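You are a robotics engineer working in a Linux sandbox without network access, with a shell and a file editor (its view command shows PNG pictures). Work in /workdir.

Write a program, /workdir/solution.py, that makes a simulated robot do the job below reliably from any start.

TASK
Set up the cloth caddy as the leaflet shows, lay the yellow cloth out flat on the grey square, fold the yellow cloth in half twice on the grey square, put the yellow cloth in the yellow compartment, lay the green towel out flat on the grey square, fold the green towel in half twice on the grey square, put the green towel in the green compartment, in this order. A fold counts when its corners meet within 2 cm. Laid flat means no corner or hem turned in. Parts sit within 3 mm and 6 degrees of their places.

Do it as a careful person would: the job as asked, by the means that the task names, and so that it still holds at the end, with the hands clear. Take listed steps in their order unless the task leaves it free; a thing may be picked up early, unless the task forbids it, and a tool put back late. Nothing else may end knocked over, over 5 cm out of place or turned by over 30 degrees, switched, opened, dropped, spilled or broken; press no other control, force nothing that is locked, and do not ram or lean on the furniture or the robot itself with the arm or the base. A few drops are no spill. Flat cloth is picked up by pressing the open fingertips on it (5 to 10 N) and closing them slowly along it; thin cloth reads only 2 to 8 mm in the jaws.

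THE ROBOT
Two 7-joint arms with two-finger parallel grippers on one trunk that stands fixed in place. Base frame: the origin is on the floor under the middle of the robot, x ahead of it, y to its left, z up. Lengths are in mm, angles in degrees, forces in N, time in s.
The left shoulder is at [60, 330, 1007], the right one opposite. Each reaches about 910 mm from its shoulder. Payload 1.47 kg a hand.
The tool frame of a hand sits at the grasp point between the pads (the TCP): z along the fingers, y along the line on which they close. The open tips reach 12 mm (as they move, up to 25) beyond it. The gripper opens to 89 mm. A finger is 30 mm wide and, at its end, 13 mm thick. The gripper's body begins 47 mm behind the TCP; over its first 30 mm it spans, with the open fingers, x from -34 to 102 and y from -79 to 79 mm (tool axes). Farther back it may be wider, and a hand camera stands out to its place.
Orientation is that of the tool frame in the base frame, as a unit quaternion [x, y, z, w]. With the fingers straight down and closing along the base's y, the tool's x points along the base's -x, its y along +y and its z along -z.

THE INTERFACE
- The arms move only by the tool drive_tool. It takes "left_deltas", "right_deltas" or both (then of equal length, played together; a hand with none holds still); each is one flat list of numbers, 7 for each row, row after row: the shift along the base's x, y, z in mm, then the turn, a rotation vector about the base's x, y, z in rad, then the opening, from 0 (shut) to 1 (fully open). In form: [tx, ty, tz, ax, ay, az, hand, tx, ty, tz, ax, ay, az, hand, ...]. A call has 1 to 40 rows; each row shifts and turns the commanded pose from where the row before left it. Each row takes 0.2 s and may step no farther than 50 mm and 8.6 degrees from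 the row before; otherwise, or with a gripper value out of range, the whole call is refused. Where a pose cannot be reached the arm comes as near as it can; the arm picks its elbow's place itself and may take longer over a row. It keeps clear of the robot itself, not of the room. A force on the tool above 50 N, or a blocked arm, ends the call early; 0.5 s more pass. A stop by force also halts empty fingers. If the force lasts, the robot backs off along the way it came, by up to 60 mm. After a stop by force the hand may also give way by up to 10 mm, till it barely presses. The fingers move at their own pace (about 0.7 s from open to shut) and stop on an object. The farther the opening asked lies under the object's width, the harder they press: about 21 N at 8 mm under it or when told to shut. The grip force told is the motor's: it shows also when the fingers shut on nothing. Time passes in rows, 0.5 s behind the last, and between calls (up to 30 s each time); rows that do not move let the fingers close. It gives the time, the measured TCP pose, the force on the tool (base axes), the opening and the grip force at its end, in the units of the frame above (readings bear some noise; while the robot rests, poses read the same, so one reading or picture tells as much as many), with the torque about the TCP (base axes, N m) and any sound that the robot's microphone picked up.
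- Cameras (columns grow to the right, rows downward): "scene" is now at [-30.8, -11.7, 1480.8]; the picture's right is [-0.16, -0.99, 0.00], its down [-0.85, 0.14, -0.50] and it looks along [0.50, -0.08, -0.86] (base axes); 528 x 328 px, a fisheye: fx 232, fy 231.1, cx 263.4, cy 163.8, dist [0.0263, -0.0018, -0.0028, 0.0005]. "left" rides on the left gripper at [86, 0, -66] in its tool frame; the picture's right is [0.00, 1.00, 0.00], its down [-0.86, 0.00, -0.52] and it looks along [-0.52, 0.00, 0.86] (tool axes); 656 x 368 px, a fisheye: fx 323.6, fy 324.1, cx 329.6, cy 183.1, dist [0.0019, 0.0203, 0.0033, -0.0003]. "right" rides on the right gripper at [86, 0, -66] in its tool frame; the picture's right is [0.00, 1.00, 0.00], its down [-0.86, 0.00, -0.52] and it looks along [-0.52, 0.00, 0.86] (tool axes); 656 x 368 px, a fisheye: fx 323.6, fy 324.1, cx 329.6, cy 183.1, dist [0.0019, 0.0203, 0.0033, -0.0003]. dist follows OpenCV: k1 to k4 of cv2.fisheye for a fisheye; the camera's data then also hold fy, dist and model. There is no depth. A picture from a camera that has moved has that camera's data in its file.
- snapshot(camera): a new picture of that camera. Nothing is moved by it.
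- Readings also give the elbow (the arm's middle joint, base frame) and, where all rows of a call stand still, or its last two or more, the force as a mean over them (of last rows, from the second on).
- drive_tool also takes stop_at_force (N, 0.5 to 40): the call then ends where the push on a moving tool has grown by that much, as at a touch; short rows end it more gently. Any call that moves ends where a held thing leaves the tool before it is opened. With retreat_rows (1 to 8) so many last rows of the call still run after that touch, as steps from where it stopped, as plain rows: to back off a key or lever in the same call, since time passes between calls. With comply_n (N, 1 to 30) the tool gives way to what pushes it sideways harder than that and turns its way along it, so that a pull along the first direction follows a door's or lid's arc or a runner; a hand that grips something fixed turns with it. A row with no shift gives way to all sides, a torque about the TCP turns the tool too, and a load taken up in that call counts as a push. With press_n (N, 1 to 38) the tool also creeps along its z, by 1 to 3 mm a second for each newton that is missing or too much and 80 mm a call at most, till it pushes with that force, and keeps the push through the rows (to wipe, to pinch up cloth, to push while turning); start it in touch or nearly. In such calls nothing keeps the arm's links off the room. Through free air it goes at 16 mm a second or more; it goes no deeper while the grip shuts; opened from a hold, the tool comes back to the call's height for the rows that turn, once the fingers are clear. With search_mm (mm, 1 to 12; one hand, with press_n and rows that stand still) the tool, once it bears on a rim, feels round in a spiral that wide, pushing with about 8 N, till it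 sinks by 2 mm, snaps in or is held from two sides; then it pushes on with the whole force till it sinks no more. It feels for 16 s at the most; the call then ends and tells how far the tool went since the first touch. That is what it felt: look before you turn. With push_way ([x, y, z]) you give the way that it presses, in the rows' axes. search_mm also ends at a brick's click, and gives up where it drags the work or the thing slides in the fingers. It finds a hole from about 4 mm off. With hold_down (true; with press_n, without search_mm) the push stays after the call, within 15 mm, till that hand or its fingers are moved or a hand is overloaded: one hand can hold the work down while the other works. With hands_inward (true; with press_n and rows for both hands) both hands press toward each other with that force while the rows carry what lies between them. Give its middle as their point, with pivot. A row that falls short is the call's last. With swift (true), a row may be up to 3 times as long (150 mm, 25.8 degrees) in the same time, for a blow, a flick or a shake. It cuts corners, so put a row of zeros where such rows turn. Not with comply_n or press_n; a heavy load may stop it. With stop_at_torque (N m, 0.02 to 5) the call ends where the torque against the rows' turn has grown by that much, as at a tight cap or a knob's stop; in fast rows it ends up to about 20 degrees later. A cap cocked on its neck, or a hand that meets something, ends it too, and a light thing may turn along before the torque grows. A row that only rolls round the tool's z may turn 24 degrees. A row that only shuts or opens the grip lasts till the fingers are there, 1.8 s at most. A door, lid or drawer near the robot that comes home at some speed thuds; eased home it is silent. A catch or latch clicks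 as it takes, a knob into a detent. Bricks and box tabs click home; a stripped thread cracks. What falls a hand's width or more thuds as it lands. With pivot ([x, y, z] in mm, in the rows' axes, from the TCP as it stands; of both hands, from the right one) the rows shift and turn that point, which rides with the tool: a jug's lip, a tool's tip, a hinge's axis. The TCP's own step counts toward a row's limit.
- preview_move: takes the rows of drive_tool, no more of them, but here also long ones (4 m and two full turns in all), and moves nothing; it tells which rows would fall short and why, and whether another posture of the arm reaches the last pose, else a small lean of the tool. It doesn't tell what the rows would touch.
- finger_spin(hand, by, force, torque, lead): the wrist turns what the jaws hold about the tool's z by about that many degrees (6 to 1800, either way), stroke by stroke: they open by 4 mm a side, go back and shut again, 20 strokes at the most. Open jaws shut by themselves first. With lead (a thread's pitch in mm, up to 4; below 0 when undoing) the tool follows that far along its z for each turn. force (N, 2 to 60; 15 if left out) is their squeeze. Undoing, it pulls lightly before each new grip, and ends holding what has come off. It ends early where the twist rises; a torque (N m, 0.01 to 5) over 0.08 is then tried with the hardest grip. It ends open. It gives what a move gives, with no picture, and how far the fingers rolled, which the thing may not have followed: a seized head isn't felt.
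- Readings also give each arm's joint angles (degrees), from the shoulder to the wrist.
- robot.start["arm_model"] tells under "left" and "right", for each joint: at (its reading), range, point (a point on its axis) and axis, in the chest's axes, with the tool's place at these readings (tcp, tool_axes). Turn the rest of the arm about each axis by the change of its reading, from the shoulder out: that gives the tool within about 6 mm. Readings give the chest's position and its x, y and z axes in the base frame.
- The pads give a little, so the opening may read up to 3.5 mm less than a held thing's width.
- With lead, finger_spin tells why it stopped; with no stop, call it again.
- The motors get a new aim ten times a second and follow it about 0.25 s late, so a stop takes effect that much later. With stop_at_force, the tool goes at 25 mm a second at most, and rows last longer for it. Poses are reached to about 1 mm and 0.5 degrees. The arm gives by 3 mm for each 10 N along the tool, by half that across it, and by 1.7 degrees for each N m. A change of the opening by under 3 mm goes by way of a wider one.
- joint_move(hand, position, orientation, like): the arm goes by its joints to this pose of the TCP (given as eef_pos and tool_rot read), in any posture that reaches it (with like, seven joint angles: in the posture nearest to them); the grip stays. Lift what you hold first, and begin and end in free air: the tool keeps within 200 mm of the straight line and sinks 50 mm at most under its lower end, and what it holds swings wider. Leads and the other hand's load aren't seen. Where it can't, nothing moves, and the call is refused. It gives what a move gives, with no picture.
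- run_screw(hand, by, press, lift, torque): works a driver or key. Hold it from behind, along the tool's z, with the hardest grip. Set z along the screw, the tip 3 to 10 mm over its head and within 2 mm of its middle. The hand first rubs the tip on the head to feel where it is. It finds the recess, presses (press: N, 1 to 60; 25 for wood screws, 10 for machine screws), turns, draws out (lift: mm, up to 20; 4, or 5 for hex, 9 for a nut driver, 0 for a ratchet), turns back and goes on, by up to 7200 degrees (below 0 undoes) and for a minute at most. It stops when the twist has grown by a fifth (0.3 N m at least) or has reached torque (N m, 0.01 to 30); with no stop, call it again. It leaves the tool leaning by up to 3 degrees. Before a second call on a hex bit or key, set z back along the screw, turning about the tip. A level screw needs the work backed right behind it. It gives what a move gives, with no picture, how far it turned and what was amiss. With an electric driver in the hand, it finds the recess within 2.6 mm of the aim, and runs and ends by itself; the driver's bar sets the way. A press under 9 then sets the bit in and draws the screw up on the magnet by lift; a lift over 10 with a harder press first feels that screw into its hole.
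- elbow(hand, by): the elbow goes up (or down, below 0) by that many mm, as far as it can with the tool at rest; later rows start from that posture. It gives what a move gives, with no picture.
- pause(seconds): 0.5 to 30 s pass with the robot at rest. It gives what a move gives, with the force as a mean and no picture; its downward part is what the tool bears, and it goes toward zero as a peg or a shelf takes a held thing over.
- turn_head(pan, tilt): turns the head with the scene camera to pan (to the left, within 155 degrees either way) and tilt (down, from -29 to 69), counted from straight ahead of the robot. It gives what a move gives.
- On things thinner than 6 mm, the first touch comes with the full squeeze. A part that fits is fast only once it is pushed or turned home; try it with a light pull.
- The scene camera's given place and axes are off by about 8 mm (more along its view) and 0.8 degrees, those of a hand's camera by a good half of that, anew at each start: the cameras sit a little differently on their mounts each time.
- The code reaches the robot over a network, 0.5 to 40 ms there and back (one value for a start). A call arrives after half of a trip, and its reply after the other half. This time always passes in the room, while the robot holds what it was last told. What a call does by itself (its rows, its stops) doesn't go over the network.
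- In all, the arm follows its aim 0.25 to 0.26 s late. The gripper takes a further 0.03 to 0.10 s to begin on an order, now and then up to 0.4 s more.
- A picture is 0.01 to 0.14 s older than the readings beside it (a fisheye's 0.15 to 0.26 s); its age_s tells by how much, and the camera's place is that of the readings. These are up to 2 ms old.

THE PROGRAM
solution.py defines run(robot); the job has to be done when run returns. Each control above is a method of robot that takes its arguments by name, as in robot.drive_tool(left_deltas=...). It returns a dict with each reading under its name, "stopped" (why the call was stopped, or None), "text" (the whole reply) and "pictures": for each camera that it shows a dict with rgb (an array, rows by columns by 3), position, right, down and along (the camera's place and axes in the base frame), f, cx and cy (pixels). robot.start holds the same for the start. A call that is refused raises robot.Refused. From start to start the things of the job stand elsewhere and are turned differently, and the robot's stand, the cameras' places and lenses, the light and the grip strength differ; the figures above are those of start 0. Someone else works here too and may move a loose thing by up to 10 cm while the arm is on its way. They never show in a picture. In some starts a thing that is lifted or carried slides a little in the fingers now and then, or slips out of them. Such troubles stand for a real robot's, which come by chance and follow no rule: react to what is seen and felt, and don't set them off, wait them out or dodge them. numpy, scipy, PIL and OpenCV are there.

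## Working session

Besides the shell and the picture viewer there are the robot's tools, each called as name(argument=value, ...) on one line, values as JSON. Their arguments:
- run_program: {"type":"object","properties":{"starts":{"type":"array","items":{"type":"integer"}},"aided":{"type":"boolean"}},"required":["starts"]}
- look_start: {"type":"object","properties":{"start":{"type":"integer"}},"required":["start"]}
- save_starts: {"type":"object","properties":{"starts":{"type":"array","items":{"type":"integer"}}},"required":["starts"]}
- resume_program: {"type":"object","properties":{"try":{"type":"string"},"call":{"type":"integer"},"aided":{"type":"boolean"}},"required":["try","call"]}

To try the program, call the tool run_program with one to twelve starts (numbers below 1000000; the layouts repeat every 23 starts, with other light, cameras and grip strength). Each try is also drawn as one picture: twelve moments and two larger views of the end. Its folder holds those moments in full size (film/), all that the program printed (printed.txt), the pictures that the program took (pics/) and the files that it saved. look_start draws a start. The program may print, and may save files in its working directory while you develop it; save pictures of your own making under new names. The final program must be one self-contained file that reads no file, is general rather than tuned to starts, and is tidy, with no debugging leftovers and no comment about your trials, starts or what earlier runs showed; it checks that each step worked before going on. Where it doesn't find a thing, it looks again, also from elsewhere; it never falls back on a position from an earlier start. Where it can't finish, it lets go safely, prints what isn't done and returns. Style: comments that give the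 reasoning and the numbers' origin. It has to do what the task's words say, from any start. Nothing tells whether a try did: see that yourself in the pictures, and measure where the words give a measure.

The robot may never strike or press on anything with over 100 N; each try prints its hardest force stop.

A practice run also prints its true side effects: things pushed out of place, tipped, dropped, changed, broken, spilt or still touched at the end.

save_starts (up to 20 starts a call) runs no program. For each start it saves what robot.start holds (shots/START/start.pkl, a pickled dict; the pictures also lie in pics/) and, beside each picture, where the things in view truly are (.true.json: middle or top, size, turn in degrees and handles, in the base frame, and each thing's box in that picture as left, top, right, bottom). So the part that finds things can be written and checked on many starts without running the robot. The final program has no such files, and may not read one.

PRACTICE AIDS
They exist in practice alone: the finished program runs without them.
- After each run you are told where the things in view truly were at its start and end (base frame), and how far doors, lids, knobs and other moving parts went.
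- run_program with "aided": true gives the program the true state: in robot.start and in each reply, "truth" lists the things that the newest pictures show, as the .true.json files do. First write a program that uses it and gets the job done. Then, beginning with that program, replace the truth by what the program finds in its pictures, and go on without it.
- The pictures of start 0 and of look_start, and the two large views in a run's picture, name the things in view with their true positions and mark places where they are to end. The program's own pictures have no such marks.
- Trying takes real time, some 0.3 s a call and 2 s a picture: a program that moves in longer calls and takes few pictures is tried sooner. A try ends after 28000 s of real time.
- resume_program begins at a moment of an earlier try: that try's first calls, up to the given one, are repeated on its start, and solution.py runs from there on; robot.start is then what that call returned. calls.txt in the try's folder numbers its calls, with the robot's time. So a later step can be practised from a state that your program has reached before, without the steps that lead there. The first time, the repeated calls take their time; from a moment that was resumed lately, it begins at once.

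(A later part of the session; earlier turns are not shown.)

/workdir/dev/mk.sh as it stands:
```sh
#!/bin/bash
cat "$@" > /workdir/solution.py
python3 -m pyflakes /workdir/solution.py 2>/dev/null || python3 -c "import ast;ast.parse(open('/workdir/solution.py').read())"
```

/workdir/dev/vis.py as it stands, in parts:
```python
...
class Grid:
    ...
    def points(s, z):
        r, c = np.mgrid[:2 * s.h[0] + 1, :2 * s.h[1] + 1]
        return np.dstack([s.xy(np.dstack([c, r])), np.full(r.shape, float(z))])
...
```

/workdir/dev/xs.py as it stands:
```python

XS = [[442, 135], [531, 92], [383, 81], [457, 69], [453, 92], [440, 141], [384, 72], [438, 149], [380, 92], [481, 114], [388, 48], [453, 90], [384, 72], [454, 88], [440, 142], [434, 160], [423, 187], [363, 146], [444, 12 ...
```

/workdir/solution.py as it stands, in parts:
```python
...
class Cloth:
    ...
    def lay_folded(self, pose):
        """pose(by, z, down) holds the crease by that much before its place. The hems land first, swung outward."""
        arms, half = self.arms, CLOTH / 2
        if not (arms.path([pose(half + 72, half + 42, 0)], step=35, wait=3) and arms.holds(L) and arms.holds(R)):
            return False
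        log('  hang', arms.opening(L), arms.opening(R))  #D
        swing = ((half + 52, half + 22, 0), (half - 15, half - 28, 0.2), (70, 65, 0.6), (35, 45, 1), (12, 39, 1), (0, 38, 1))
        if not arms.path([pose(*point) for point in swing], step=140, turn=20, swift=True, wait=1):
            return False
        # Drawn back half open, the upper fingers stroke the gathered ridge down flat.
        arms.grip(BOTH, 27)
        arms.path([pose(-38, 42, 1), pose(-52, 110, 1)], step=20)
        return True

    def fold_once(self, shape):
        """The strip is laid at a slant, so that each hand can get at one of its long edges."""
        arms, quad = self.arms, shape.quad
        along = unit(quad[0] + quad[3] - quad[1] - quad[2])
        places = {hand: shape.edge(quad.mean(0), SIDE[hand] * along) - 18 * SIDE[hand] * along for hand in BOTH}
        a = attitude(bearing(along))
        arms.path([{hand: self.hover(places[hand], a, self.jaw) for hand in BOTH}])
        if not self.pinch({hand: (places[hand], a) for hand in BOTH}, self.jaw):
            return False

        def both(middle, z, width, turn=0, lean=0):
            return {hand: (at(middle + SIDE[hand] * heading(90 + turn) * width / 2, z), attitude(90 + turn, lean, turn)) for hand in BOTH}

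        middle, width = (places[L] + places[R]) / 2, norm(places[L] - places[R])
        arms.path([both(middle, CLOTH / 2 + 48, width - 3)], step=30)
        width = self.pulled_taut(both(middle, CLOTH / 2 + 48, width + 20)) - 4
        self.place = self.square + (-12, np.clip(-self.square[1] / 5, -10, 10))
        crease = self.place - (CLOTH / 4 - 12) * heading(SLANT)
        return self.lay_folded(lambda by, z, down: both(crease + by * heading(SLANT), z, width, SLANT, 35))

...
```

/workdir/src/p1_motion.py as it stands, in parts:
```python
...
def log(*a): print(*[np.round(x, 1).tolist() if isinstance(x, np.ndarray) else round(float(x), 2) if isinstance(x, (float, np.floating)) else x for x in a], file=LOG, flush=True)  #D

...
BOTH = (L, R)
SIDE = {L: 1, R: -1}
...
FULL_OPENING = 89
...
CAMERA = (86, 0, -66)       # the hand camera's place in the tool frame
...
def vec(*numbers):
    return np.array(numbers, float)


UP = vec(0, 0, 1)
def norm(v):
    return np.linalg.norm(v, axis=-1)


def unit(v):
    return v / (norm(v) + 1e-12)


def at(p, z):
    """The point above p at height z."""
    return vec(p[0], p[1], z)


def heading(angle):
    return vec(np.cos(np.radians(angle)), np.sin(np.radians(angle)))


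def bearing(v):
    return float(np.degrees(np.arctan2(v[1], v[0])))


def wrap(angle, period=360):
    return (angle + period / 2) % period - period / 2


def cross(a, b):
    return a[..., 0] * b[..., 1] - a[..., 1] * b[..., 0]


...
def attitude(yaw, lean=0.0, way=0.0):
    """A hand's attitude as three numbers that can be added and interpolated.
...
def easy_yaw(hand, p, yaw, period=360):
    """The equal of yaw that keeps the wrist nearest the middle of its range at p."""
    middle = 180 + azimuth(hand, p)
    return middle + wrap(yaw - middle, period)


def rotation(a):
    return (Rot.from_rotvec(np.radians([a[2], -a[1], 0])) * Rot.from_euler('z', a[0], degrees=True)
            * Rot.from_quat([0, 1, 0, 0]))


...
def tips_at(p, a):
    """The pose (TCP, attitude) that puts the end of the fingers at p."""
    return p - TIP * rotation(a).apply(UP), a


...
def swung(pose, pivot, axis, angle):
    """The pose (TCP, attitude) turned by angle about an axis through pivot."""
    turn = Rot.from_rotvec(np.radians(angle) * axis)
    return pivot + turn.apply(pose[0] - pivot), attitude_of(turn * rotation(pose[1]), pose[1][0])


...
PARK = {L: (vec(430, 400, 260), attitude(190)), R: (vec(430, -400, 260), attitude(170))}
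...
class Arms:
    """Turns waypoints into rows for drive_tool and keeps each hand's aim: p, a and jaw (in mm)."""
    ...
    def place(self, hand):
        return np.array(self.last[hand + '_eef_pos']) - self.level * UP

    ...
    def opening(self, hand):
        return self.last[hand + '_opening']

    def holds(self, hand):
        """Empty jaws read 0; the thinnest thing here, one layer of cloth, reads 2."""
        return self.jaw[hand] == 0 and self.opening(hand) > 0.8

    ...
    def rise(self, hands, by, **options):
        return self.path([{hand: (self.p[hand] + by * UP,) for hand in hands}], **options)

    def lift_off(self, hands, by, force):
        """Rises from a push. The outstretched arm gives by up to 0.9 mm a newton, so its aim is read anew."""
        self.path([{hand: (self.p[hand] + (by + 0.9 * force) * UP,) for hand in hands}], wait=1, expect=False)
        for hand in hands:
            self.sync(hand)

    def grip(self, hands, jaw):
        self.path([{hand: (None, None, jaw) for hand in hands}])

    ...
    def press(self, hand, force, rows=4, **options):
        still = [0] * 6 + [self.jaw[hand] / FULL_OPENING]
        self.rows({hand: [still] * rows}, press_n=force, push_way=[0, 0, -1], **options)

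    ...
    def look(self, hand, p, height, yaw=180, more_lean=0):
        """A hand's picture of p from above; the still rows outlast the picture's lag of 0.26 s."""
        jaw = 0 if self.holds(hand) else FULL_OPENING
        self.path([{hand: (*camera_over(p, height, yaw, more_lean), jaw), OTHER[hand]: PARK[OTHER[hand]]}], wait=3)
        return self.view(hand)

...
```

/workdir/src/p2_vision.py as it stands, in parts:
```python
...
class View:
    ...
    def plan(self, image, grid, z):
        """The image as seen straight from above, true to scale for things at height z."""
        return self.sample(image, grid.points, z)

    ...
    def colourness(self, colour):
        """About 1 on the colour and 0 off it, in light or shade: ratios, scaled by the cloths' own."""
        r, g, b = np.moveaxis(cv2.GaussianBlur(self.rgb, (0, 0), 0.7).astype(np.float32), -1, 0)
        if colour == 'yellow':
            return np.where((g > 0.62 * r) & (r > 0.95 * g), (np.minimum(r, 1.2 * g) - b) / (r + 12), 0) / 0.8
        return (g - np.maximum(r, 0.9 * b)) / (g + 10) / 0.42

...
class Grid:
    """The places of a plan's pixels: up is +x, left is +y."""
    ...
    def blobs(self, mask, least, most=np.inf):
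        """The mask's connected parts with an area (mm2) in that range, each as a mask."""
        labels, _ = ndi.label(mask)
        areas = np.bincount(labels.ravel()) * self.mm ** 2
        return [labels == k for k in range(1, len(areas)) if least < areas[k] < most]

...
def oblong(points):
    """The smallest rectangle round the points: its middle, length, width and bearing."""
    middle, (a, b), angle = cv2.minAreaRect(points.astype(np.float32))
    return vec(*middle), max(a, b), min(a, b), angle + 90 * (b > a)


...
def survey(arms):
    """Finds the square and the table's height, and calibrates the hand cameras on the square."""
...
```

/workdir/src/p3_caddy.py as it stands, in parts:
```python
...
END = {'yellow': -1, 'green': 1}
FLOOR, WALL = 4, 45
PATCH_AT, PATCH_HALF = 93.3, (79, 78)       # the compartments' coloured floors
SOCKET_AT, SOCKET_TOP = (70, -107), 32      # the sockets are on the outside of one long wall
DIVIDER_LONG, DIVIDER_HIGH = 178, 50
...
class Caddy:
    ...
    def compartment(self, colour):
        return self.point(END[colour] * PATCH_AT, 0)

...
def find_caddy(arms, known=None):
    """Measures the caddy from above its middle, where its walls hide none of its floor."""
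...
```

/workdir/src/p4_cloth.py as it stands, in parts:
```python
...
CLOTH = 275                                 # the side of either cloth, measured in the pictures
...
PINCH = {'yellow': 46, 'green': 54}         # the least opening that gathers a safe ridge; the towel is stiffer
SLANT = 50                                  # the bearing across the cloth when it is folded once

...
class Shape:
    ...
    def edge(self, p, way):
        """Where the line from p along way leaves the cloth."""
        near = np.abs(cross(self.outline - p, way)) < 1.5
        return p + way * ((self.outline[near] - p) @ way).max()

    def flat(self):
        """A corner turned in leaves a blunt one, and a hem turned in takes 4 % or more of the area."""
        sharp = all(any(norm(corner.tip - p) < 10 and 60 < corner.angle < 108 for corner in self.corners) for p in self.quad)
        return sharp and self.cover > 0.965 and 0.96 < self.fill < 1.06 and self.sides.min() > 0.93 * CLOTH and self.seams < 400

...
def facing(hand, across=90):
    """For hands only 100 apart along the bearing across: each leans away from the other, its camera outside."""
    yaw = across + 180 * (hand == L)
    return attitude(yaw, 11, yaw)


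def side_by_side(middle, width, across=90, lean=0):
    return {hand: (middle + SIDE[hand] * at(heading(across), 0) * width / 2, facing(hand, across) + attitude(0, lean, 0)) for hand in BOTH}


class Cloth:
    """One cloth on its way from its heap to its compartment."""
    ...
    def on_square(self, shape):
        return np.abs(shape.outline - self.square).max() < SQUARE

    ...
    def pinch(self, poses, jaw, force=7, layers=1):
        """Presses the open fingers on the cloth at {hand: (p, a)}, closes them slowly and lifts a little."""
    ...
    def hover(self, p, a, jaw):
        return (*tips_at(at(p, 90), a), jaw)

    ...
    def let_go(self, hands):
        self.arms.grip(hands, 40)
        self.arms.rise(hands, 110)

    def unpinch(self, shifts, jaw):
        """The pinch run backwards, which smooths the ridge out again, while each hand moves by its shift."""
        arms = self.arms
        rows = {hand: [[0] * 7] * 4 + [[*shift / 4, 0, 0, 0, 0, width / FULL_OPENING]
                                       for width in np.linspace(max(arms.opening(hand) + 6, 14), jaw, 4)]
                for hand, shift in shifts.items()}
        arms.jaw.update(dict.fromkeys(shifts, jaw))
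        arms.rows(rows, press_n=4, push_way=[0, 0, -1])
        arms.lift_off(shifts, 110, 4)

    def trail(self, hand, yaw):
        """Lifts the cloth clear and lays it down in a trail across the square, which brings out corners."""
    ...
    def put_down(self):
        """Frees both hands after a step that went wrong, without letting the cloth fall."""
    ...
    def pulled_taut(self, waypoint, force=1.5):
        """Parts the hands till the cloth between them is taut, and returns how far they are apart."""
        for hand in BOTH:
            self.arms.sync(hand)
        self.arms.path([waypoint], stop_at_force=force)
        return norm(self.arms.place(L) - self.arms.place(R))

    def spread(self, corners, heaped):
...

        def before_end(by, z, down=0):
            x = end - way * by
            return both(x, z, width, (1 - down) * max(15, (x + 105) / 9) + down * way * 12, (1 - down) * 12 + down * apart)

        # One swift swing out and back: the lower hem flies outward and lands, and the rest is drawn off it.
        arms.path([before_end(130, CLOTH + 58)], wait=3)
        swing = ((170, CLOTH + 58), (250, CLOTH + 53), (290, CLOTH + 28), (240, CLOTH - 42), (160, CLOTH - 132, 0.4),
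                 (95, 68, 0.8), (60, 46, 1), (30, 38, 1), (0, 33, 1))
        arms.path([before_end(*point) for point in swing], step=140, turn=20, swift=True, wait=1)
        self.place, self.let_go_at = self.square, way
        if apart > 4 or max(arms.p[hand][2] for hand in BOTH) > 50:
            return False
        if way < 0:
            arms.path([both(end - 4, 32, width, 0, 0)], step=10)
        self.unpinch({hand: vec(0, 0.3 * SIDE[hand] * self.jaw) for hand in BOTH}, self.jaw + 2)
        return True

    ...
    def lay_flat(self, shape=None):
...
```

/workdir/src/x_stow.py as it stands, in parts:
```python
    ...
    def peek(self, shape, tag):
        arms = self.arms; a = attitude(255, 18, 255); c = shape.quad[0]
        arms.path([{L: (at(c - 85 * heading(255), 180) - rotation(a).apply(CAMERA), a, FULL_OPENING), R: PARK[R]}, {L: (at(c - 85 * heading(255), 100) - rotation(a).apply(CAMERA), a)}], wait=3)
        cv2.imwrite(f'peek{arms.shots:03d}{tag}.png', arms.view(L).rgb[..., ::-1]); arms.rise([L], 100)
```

View /workdir/dev/t.png

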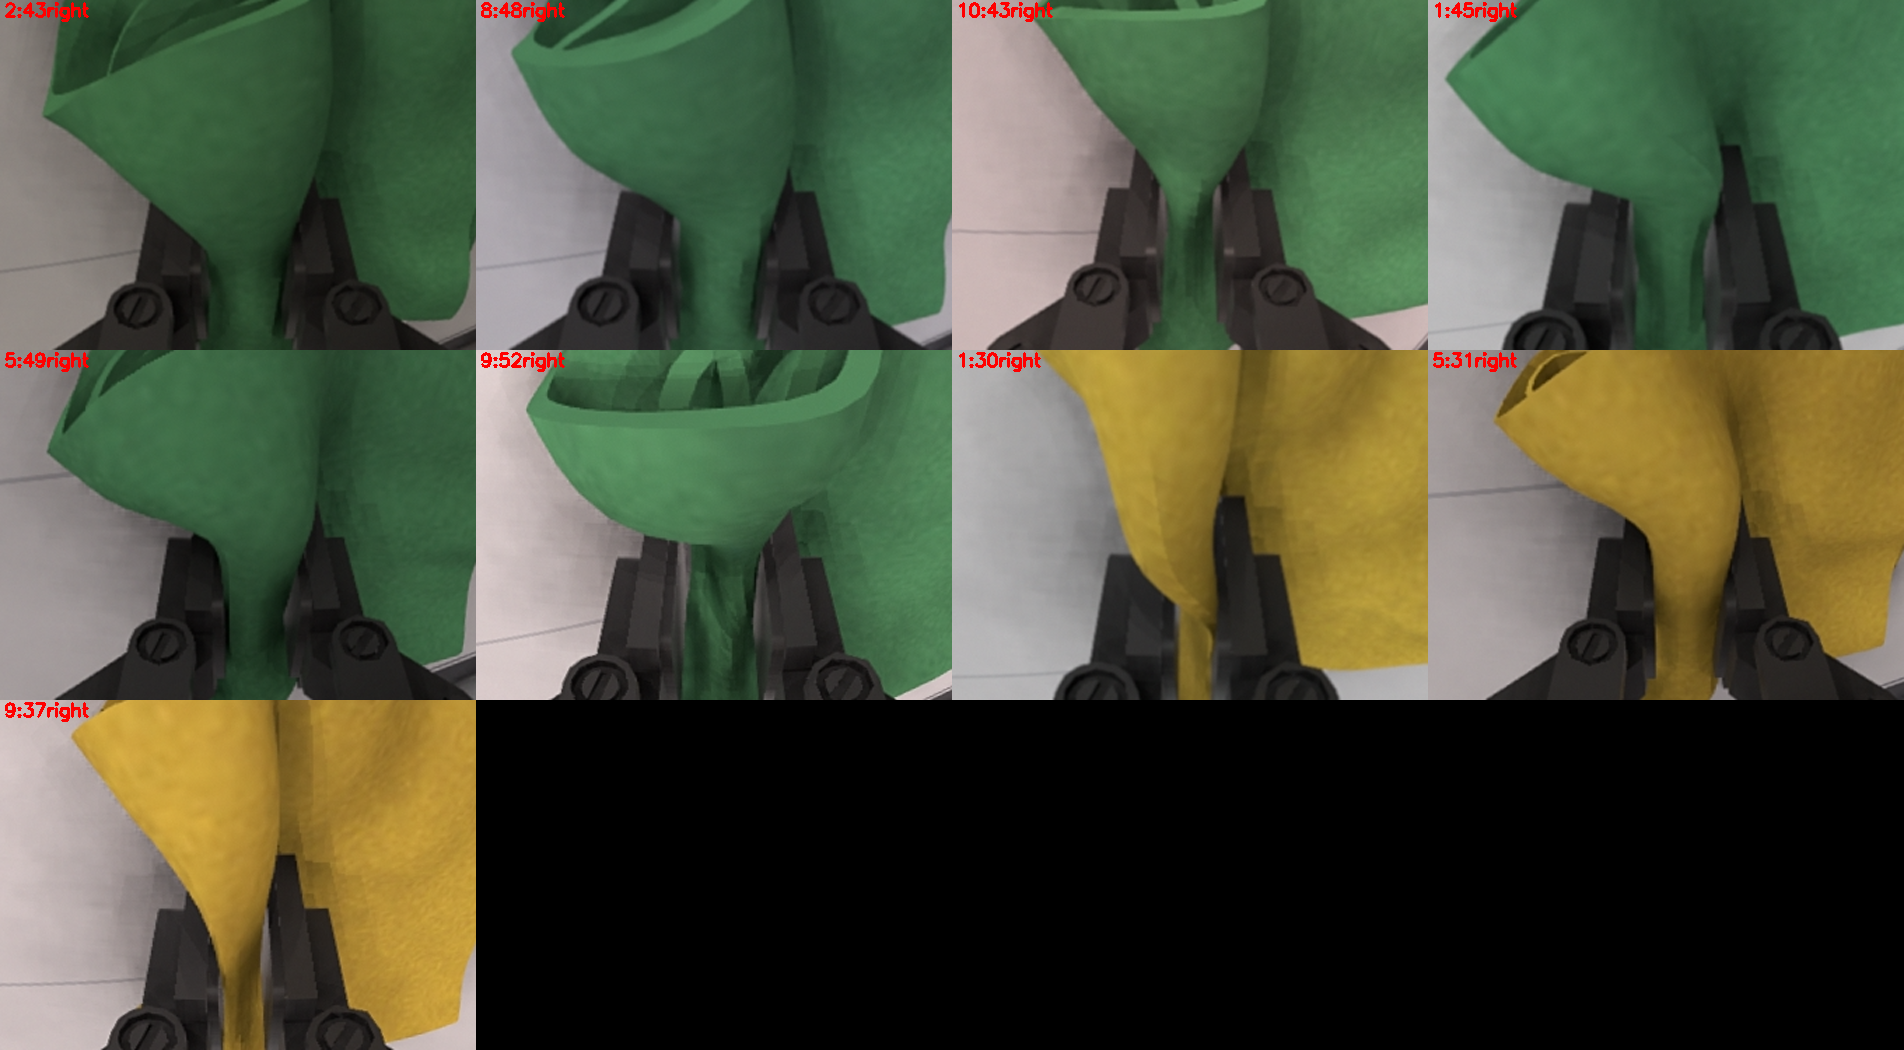

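```bash
cd /workdir; ls runs/024_start9 | head -30; sed -n 86,94p runs/024_start9/calls.txt | cut -c1-900; grep -h STOP runs/02[234]_start*/log.txt | cut -c1-150
```

```text
calls.txt
film
film.png
log.txt
peek035fold2.png
peek039stowed.png
peek050fold2.png
peek054stowed.png
pics
printed.txt
snap_001_scene.pkl
snap_002_left.pkl
snap_003_right.pkl
snap_004_right.pkl
snap_005_right.pkl
snap_006_right.pkl
snap_007_right.pkl
snap_008_left.pkl
snap_009_left.pkl
snap_010_left.pkl
snap_011_left.pkl
snap_012_scene.pkl
snap_013_right.pkl
snap_014_right.pkl
snap_015_scene.pkl
snap_016_left.pkl
snap_017_left.pkl
snap_018_right.pkl
snap_019_left.pkl
snap_020_right.pkl
86 161.3 s drive_tool
87 162.2 s drive_tool
88 165.0 s drive_tool
89 166.1 s drive_tool
90 168.2 s drive_tool
91 170.5 s drive_tool
92 172.6 s drive_tool
93 173.9 s drive_tool
94 177.1 s drive_tool
   STOP 340 stopped in row 3 (right hand): the held thing left the tool; the commanded pose is now the measured one
   STOP 347 stopped in row 1 (right hand): the held thing left the tool; the commanded pose is now the measured one
   STOP 113 stopped in row 1 (left hand): the held thing left the tool; the commanded pose is now the measured one
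   STOP 274 stopped in row 5 (right hand): the arm was blocked (hand on the other arm); the commanded pose is now the measured one
   STOP 278 stopped in row 2 (left hand): the force on the tool passed its limit at 50 N (the readings are from after the stop); the commanded pose is
   STOP 280 stopped in row 3 (right hand): the arm was blocked (hand on the other arm); the commanded pose is now the measured one
   STOP 90 stopped in row 1 (right hand): the held thing left the tool; the commanded pose is now the measured one
   STOP 45 stopped in row 12 (left hand): the held thing left the tool; the commanded pose is now the measured one
   STOP 42 stopped in row 2 (left hand): the held thing left the tool; the commanded pose is now the measured one
   STOP 194 stopped in row 3 (right hand): the arm was blocked; the commanded pose is now the measured one
   STOP 91 stopped in row 9 (left hand): the force on the tool passed its limit at 56 N (the readings are from after the stop); the commanded pose is 
```

```bash
cd /workdir; grep -n -B4 -A4 STOP runs/024_start2/log.txt | cut -c1-300; sed -n 188,199p runs/024_start2/calls.txt; grep -h -c untwist runs/024_start*/log.txt | tr '\n' ' '; grep -h SHORT runs/024_start*/log.txt | cut -c1-200; cat runs/024_start2/printed.txt | head
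```

```text
41-look 038fold1 t 338.0 cover 0.51 centre [601.6, -35.5] sides [136.0, 279.3, 134.2, 275.7] fill 1.03 seams 0 oblong [281.8, 142.0, 141.0]
42-VARIANT {'force': 14}
43-  pinch left right 62 z [32.8, 32.5] [43.8, 44.0] f [13.9, 15.6] open [11.5, 9.5] [10.1, 8.8]
44-  hang 9.2 8.4
45:   STOP 194 stopped in row 3 (right hand): the arm was blocked; the commanded pose is now the measured one
46-   untwist left [136.3, 22.4, -151.0, 130.8, 11.3, 69.5, -10.8] [-11.0, -19.0, 0.2, 130.6, 0.3, 68.5, -1.0]
47-   untwist right [154.7, -8.9, -115.4, 119.6, -41.7, 40.0, 66.2] [40.2, 3.6, -3.3, 120.8, -29.8, 35.5, 58.3]
48-look 041fold2 t 373.7 cover 0.27 centre [607.9, -27.8] sides [138.9, 131.0, 130.5, 143.9] fill 1.12 seams 723 oblong [154.3, 148.4, 88.4]
49-STOW {'two': False, 'jaw': 76}
188 350.9 s snapshot
189 353.6 s drive_tool
190 355.7 s drive_tool
191 357.6 s drive_tool
192 358.5 s drive_tool
193 360.2 s drive_tool
194 363.4 s drive_tool
195 366.9 s drive_tool
196 366.9 s snapshot
197 370.7 s joint_move
198 373.7 s joint_move
199 377.6 s drive_tool
7 8 7 9 6 7 7 6 8 6 6 6    SHORT 131 left [705.5, -41.6, 63.8] [255.0, -4.7, -17.4] [695.9, -31.6, 144.6] 1.27 [21.9, 71.5, 11.1, 20.8, 7.1, 84.6, 98.5]
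   SHORT 133 left [695.9, -31.6, 244.6] [253.8, -4.4, -17.3] [694.8, -30.7, 156.2] 0.25 [21.3, 68.7, 12.1, 24.2, 6.4, 83.9, 98.7]
   SHORT 187 left [719.9, 118.8, 33.0] [179.6, 12.0, -8.8] [721.1, 116.4, 45.8] 0.92 [17.2, 46.8, -0.6, 83.7, 10.5, 35.4, 8.5]
   SHORT 188 left [721.1, 116.4, 155.8] [179.4, 12.1, -9.7] [719.6, 119.6, 144.3] 1.03 [18.2, 38.0, -2.3, 81.5, 8.5, 46.5, 11.4]
   SHORT 157 left [696.1, -28.5, 163.8] [255.0, -4.7, -17.4] [695.5, -29.6, 143.3] 0.12 [21.9, 73.2, 12.1, 17.9, 6.2, 86.1, 99.9]
```

```bash
cd /workdir/src; cp p5_fold.py ../dev/o/p5_old.py; cp p4_cloth.py ../dev/o/p4_old.py; cat > p5_fold.py <<'E'

    # -- folding: both hands lift the cloth by the ends of the crease, and lay it down as it hangs

    def lay_folded(self, pose):
        """pose(by, z, down) holds the crease by that much before its place. The hems land first, swung outward."""
        arms, half = self.arms, CLOTH / 2
        if not (arms.path([pose(half + 72, half + 42, 0)], step=35, wait=3) and arms.holds(L) and arms.holds(R)):
            return False
        log('  hang', arms.opening(L), arms.opening(R))  #D
        swing = ((half + 52, half + 22, 0), (half - 15, half - 28, 0.2), (70, 65, 0.6), (35, 45, 1), (12, 39, 1), (0, 38, 1))
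        if not arms.path([pose(*point) for point in swing], step=140, turn=20, swift=True, wait=1):
            return False
        # Drawn back half open, the upper fingers stroke the gathered ridge down flat.
        arms.grip(BOTH, 27)
        return arms.path([pose(-38, 42, 1), pose(-52, 110, 1)], step=20)

    def fold_once(self, shape):
        """The strip is laid at a slant, so that each hand can get at one of its long edges."""
        arms, quad = self.arms, shape.quad
        along = unit(quad[0] + quad[3] - quad[1] - quad[2])
        places = {hand: shape.edge(quad.mean(0), SIDE[hand] * along) - 18 * SIDE[hand] * along for hand in BOTH}
        a = attitude(bearing(along))
        arms.path([{hand: self.hover(places[hand], a, self.jaw) for hand in BOTH}])
        if not self.pinch({hand: (places[hand], a) for hand in BOTH}, self.jaw):
            return False

        def both(middle, z, width, turn=0, lean=0):
            return {hand: (at(middle + SIDE[hand] * heading(90 + turn) * width / 2, z), attitude(90 + turn, lean, turn)) for hand in BOTH}

        middle, width = (places[L] + places[R]) / 2, norm(places[L] - places[R])
        if not arms.path([both(middle, CLOTH / 2 + 48, width - 3)], step=30):
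            return False
        width = self.pulled_taut(both(middle, CLOTH / 2 + 48, width + 20)) - 4
        self.place = self.square + (-12, np.clip(-self.square[1] / 5, -10, 10))
        crease = self.place - (CLOTH / 4 - 12) * heading(SLANT)
        return self.lay_folded(lambda by, z, down: both(crease + by * heading(SLANT), z, width, SLANT, 35))

    def fold_again(self, shape, jaw=84, force=9, inset=26):
        """Leaves the pack with its spine toward the robot and its four corners at the far left."""
        arms = self.arms
        middle, _, _, angle = oblong(shape.outline)
        across = SLANT + wrap(angle + 90 - SLANT, 180)
        middle = middle + 2 * heading(across - 90)      # the lower half is drawn a little short as it lands
        # The lower layer rises inside the upper one's ridge; only a tall ridge, from wide jaws, holds both.
        insets = {L: inset, R: 22}
        places = {hand: shape.edge(middle, SIDE[hand] * heading(across)) - insets[hand] * SIDE[hand] * heading(across) for hand in BOTH}
        above = {hand: self.hover(places[hand], facing(hand, across), jaw) for hand in BOTH}
        arms.path([{hand: (p + vec(0, 100 * SIDE[hand], 60), a, jaw) for hand, (p, a, jaw) in above.items()}, above])
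        done = self.pinch({hand: (places[hand], facing(hand, across)) for hand in BOTH}, jaw, force, 2)
        arms.view(L)  #D
        middle, width = (arms.p[L] + arms.p[R])[:2] / 2, norm(arms.p[L] - arms.p[R])
        self.place = self.square + (-5, -self.square[1] / 2)
        crease, high = self.place - (CLOTH / 4 - 12, 0), CLOTH / 2 + 52
        done = done and arms.path([side_by_side(at(middle, 110), width, across), side_by_side(at(middle - (20, 0), high), width, across, 12),
                                   side_by_side(at(self.place, high), width, 90, 15)], step=30)
        done = done and self.lay_folded(lambda by, z, down: side_by_side(at(crease + (by, 0), z), width, 90, 25 + 10 * down))
        if done:
            arms.path([{hand: (arms.p[hand] + vec(0, 100 * SIDE[hand], 60),) for hand in BOTH}])
        return done

    def neat(self, shape, layers):
        """Whether the outline is that of a cloth folded to so many layers, with its corners together.

        Corners that are 20 apart make it 10 too large, as one half grows by what the other loses.
        """
        _, length, width, _ = oblong(shape.outline)
        excess = vec(length - CLOTH * 2 / layers, width - CLOTH / 2) - 2 * self.thick
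        full = shape.cover * CLOTH ** 2 / (length * width)
        log('  neat', excess, full)  #D
        return self.on_square(shape) and full > 0.87 and np.all((excess > -16) & (excess < (10 if layers == 2 else 4, 4)))

    # -- carrying the folded pack

    def scoop(self, shape):
        """Lifts the pack by the middle of its spine, till it hangs. Returns the length that hangs, or None.

        The far finger holds the pack down while the near one, on the table, pushes the spine up against it.
        """
        arms, quad, jaw = self.arms, shape.quad, SCOOP[self.colour]
        inward = at(unit(quad[0] + quad[1] - quad[2] - quad[3]), 0)
        step, yaw = 1.5 * self.thick, bearing(inward) + 90      # the pack's thickness when pressed
        far = at(shape.edge(quad.mean(0), -inward[:2]), step) + (jaw - 4) * inward

        def pose(width, up):
            # Tilted so that both fingers bear; their middles are 13 farther apart than their pads.
            level = tips_at(far + up * UP - width / 2 * inward, attitude(yaw))
            return {R: (*swung(level, far + up * UP, np.cross(inward, UP), np.degrees(step / (width + 13))), width)}

        arms.path([{**pose(jaw, 80), L: PARK[L]}, pose(jaw, 3 * self.thick + 9)])
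        arms.path([pose(jaw, -12)], stop_at_force=3)
        arms.press(R, 9, 3)
        sunk = arms.p[R][2] - pose(jaw, 0)[R][0][2]
        closing = [pose(width, sunk) for width in np.linspace(jaw, 4 * self.thick, 7)[1:]]
        arms.path(closing + [{R: (None, None, 0)}], wait=1, press_n=9, push_way=[0, 0, -1])
        arms.lift_off([R], 10, 9)
        log('  scoop', jaw, 'sunk', sunk, 'open', arms.opening(R))  #D
        length = CLOTH / 2 - 12 - jaw / 2
        peel = [{R: tips_at(at(far + by * inward, z), attitude(yaw, 12, yaw - 90))} for by, z in ((20, 55), (60, length + 30), (60, length + 80))]
        return length if arms.holds(R) and arms.path(peel, step=20) and arms.holds(R) else None

    def draw_in(self, centre, way, length, floor):
        """Draws the hanging pack from the bearing way over the wall to centre, so it is never pushed and can't buckle."""
        arms = self.arms
        a = attitude(way + 90, 12, way)

        def pose(by, z):
            return {R: tips_at(at(centre + by * heading(way), z), a)}

        path = [pose(150, length + 25), pose(INNER - 0.35 * length, WALL + 0.6 * length), pose(INNER - 0.8 * length, WALL + 0.1 * length),
                pose(CLOTH / 4 - length, floor + 3 * self.thick + 8)]
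        if not (arms.path([pose(150, length + 80)], step=30, wait=2) and arms.path(path, step=20, wait=1) and arms.holds(R)):
            return False
        log('  laid', arms.opening(R))  #D
        arms.grip([R], arms.opening(R) + 16)
        arms.rise([R], 90, step=20)
        return True

    def stowed(self):
        """Seen from above the compartment, all of the colour in it has to stay within its rim."""
        centre = self.caddy.compartment(self.colour)
        view, grid = self.arms.look(R, centre, 280), Grid(centre, 140)
        cv2.imwrite(f'peek{self.arms.shots:03d}stowed.png', view.rgb[..., ::-1])  #D
        for blob in grid.blobs(view.plan(view.colourness(self.colour), grid, WALL) > 0.5, 5000):
            spread = (grid.points[blob] - centre) @ np.c_[heading(self.caddy.turn), heading(self.caddy.turn + 90)]
            log('  stowed', spread.min(0), spread.max(0))  #D
            if norm(spread.mean(0)) < 60:
                return np.abs(spread).max() < INNER - 3
        return False

    def stow(self, shape):
        length = self.scoop(shape)
        return length and self.draw_in(self.caddy.compartment(self.colour), self.caddy.turn + 90, length, FLOOR) and self.stowed()

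    def peek(self, shape, tag):  #D
        arms = self.arms; a = attitude(255, 18, 255); c = shape.quad[0]  #D
        arms.path([{L: (at(c - 85 * heading(255), 180) - rotation(a).apply(CAMERA), a, FULL_OPENING), R: PARK[R]}, {L: (at(c - 85 * heading(255), 100) - rotation(a).apply(CAMERA), a)}], wait=3)  #D
        cv2.imwrite(f'peek{arms.shots:03d}{tag}.png', arms.view(L).rgb[..., ::-1]); arms.rise([L], 100)  #D

    def unfold(self, shape):
        """Pulls a bad pack open by its top layer, in the middle: a pinch through its stacked corners would tangle them."""
        arms = self.arms
        arms.path([{R: PARK[R]}])
        p = shape.centre + 22 * unit(shape.quad[0] - shape.centre)
        if self.pinch({L: (p, attitude(easy_yaw(L, p, 135, 180)))}, self.jaw, 5, 4):
            self.trail(L, 200)
        else:
            self.let_go([L])
E
python3 - <<'E'
import re
s=open('p4_cloth.py').read()
s=s.replace("""SLANT = 50 ""","""SCOOP = {'yellow': 62, 'green': 46}         # the opening that gets a safe hold on a pack's spine; the thin one yields more
SLANT = 50 """)
s=s.replace("(95, 68, 0.8), (60, 46, 1), (30, 38, 1), (0, 33, 1))","(95, 68, 0.8), (60, 48, 1), (30, 42, 1), (0, 38, 1))")
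s=s.replace("arms.path([both(end - 4, 32, width, 0, 0)], step=10)","arms.path([both(end - 4, 35, width, 0, 0)], step=10)")
s=s.replace("rows = {hand: [[0] * 7] * 4 +","rows = {hand: [[0] * 7] * 5 +")
s=s.replace("max(arms.p[hand][2] for hand in BOTH) > 50:","max(arms.p[hand][2] for hand in BOTH) > 52:")
open('p4_cloth.py','w').write(s)
s=open('p3_caddy.py').read()
s=s.replace("FLOOR, WALL = 4, 45\n","FLOOR, WALL = 4, 45\nINNER = 89                                  # from a compartment's middle to its walls\n")
open('p3_caddy.py','w').write(s)
E
cat > m_cloth.py <<'E'


FOLDS = [dict(jaw=82), dict(jaw=89), dict(jaw=89, inset=20), dict(jaw=89, inset=32)]


def run(robot):
    arms = Arms(robot); k = int(np.argmin(norm(np.array(XS[:12]) + 0.5 - robot.start['left_eef_pos'][:2])))
    square = survey(arms); caddy = find_caddy(arms)
    for colour in END:
        cloth = Cloth(arms, colour, square, caddy)
        shape = cloth.lay_flat()
        if not cloth.fold_once(shape): log('fold1 failed'); cloth.put_down(); return
        cloth.tag = 'fold1'; shape = cloth.look(2); fold = FOLDS[k % 4]; log('VARIANT', fold, cloth.neat(shape, 2))
        if not cloth.fold_again(shape, **fold): log('fold2 failed'); cloth.put_down(); return
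        cloth.caddy = caddy = find_caddy(arms, caddy)
        cloth.tag = 'fold2'; shape = cloth.look(4); cloth.peek(shape, 'fold2')
        if not cloth.neat(shape, 4):
            length = cloth.scoop(shape)
            if length: cloth.draw_in(square + (-35, -square[1] / 2), 0, length, 0)
            cloth.tag = 'fold2moved'; shape = cloth.look(4); cloth.peek(shape, 'fold2moved'); log('relay', cloth.neat(shape, 4))
        log('STOWED', cloth.stow(shape))
        if arms.last['time'] > 480: return
E
../dev/mk.sh p1_motion.py p2_vision.py p3_caddy.py p4_cloth.py p5_fold.py ../dev/xs.py m_cloth.py
```

```text
(no output)
```

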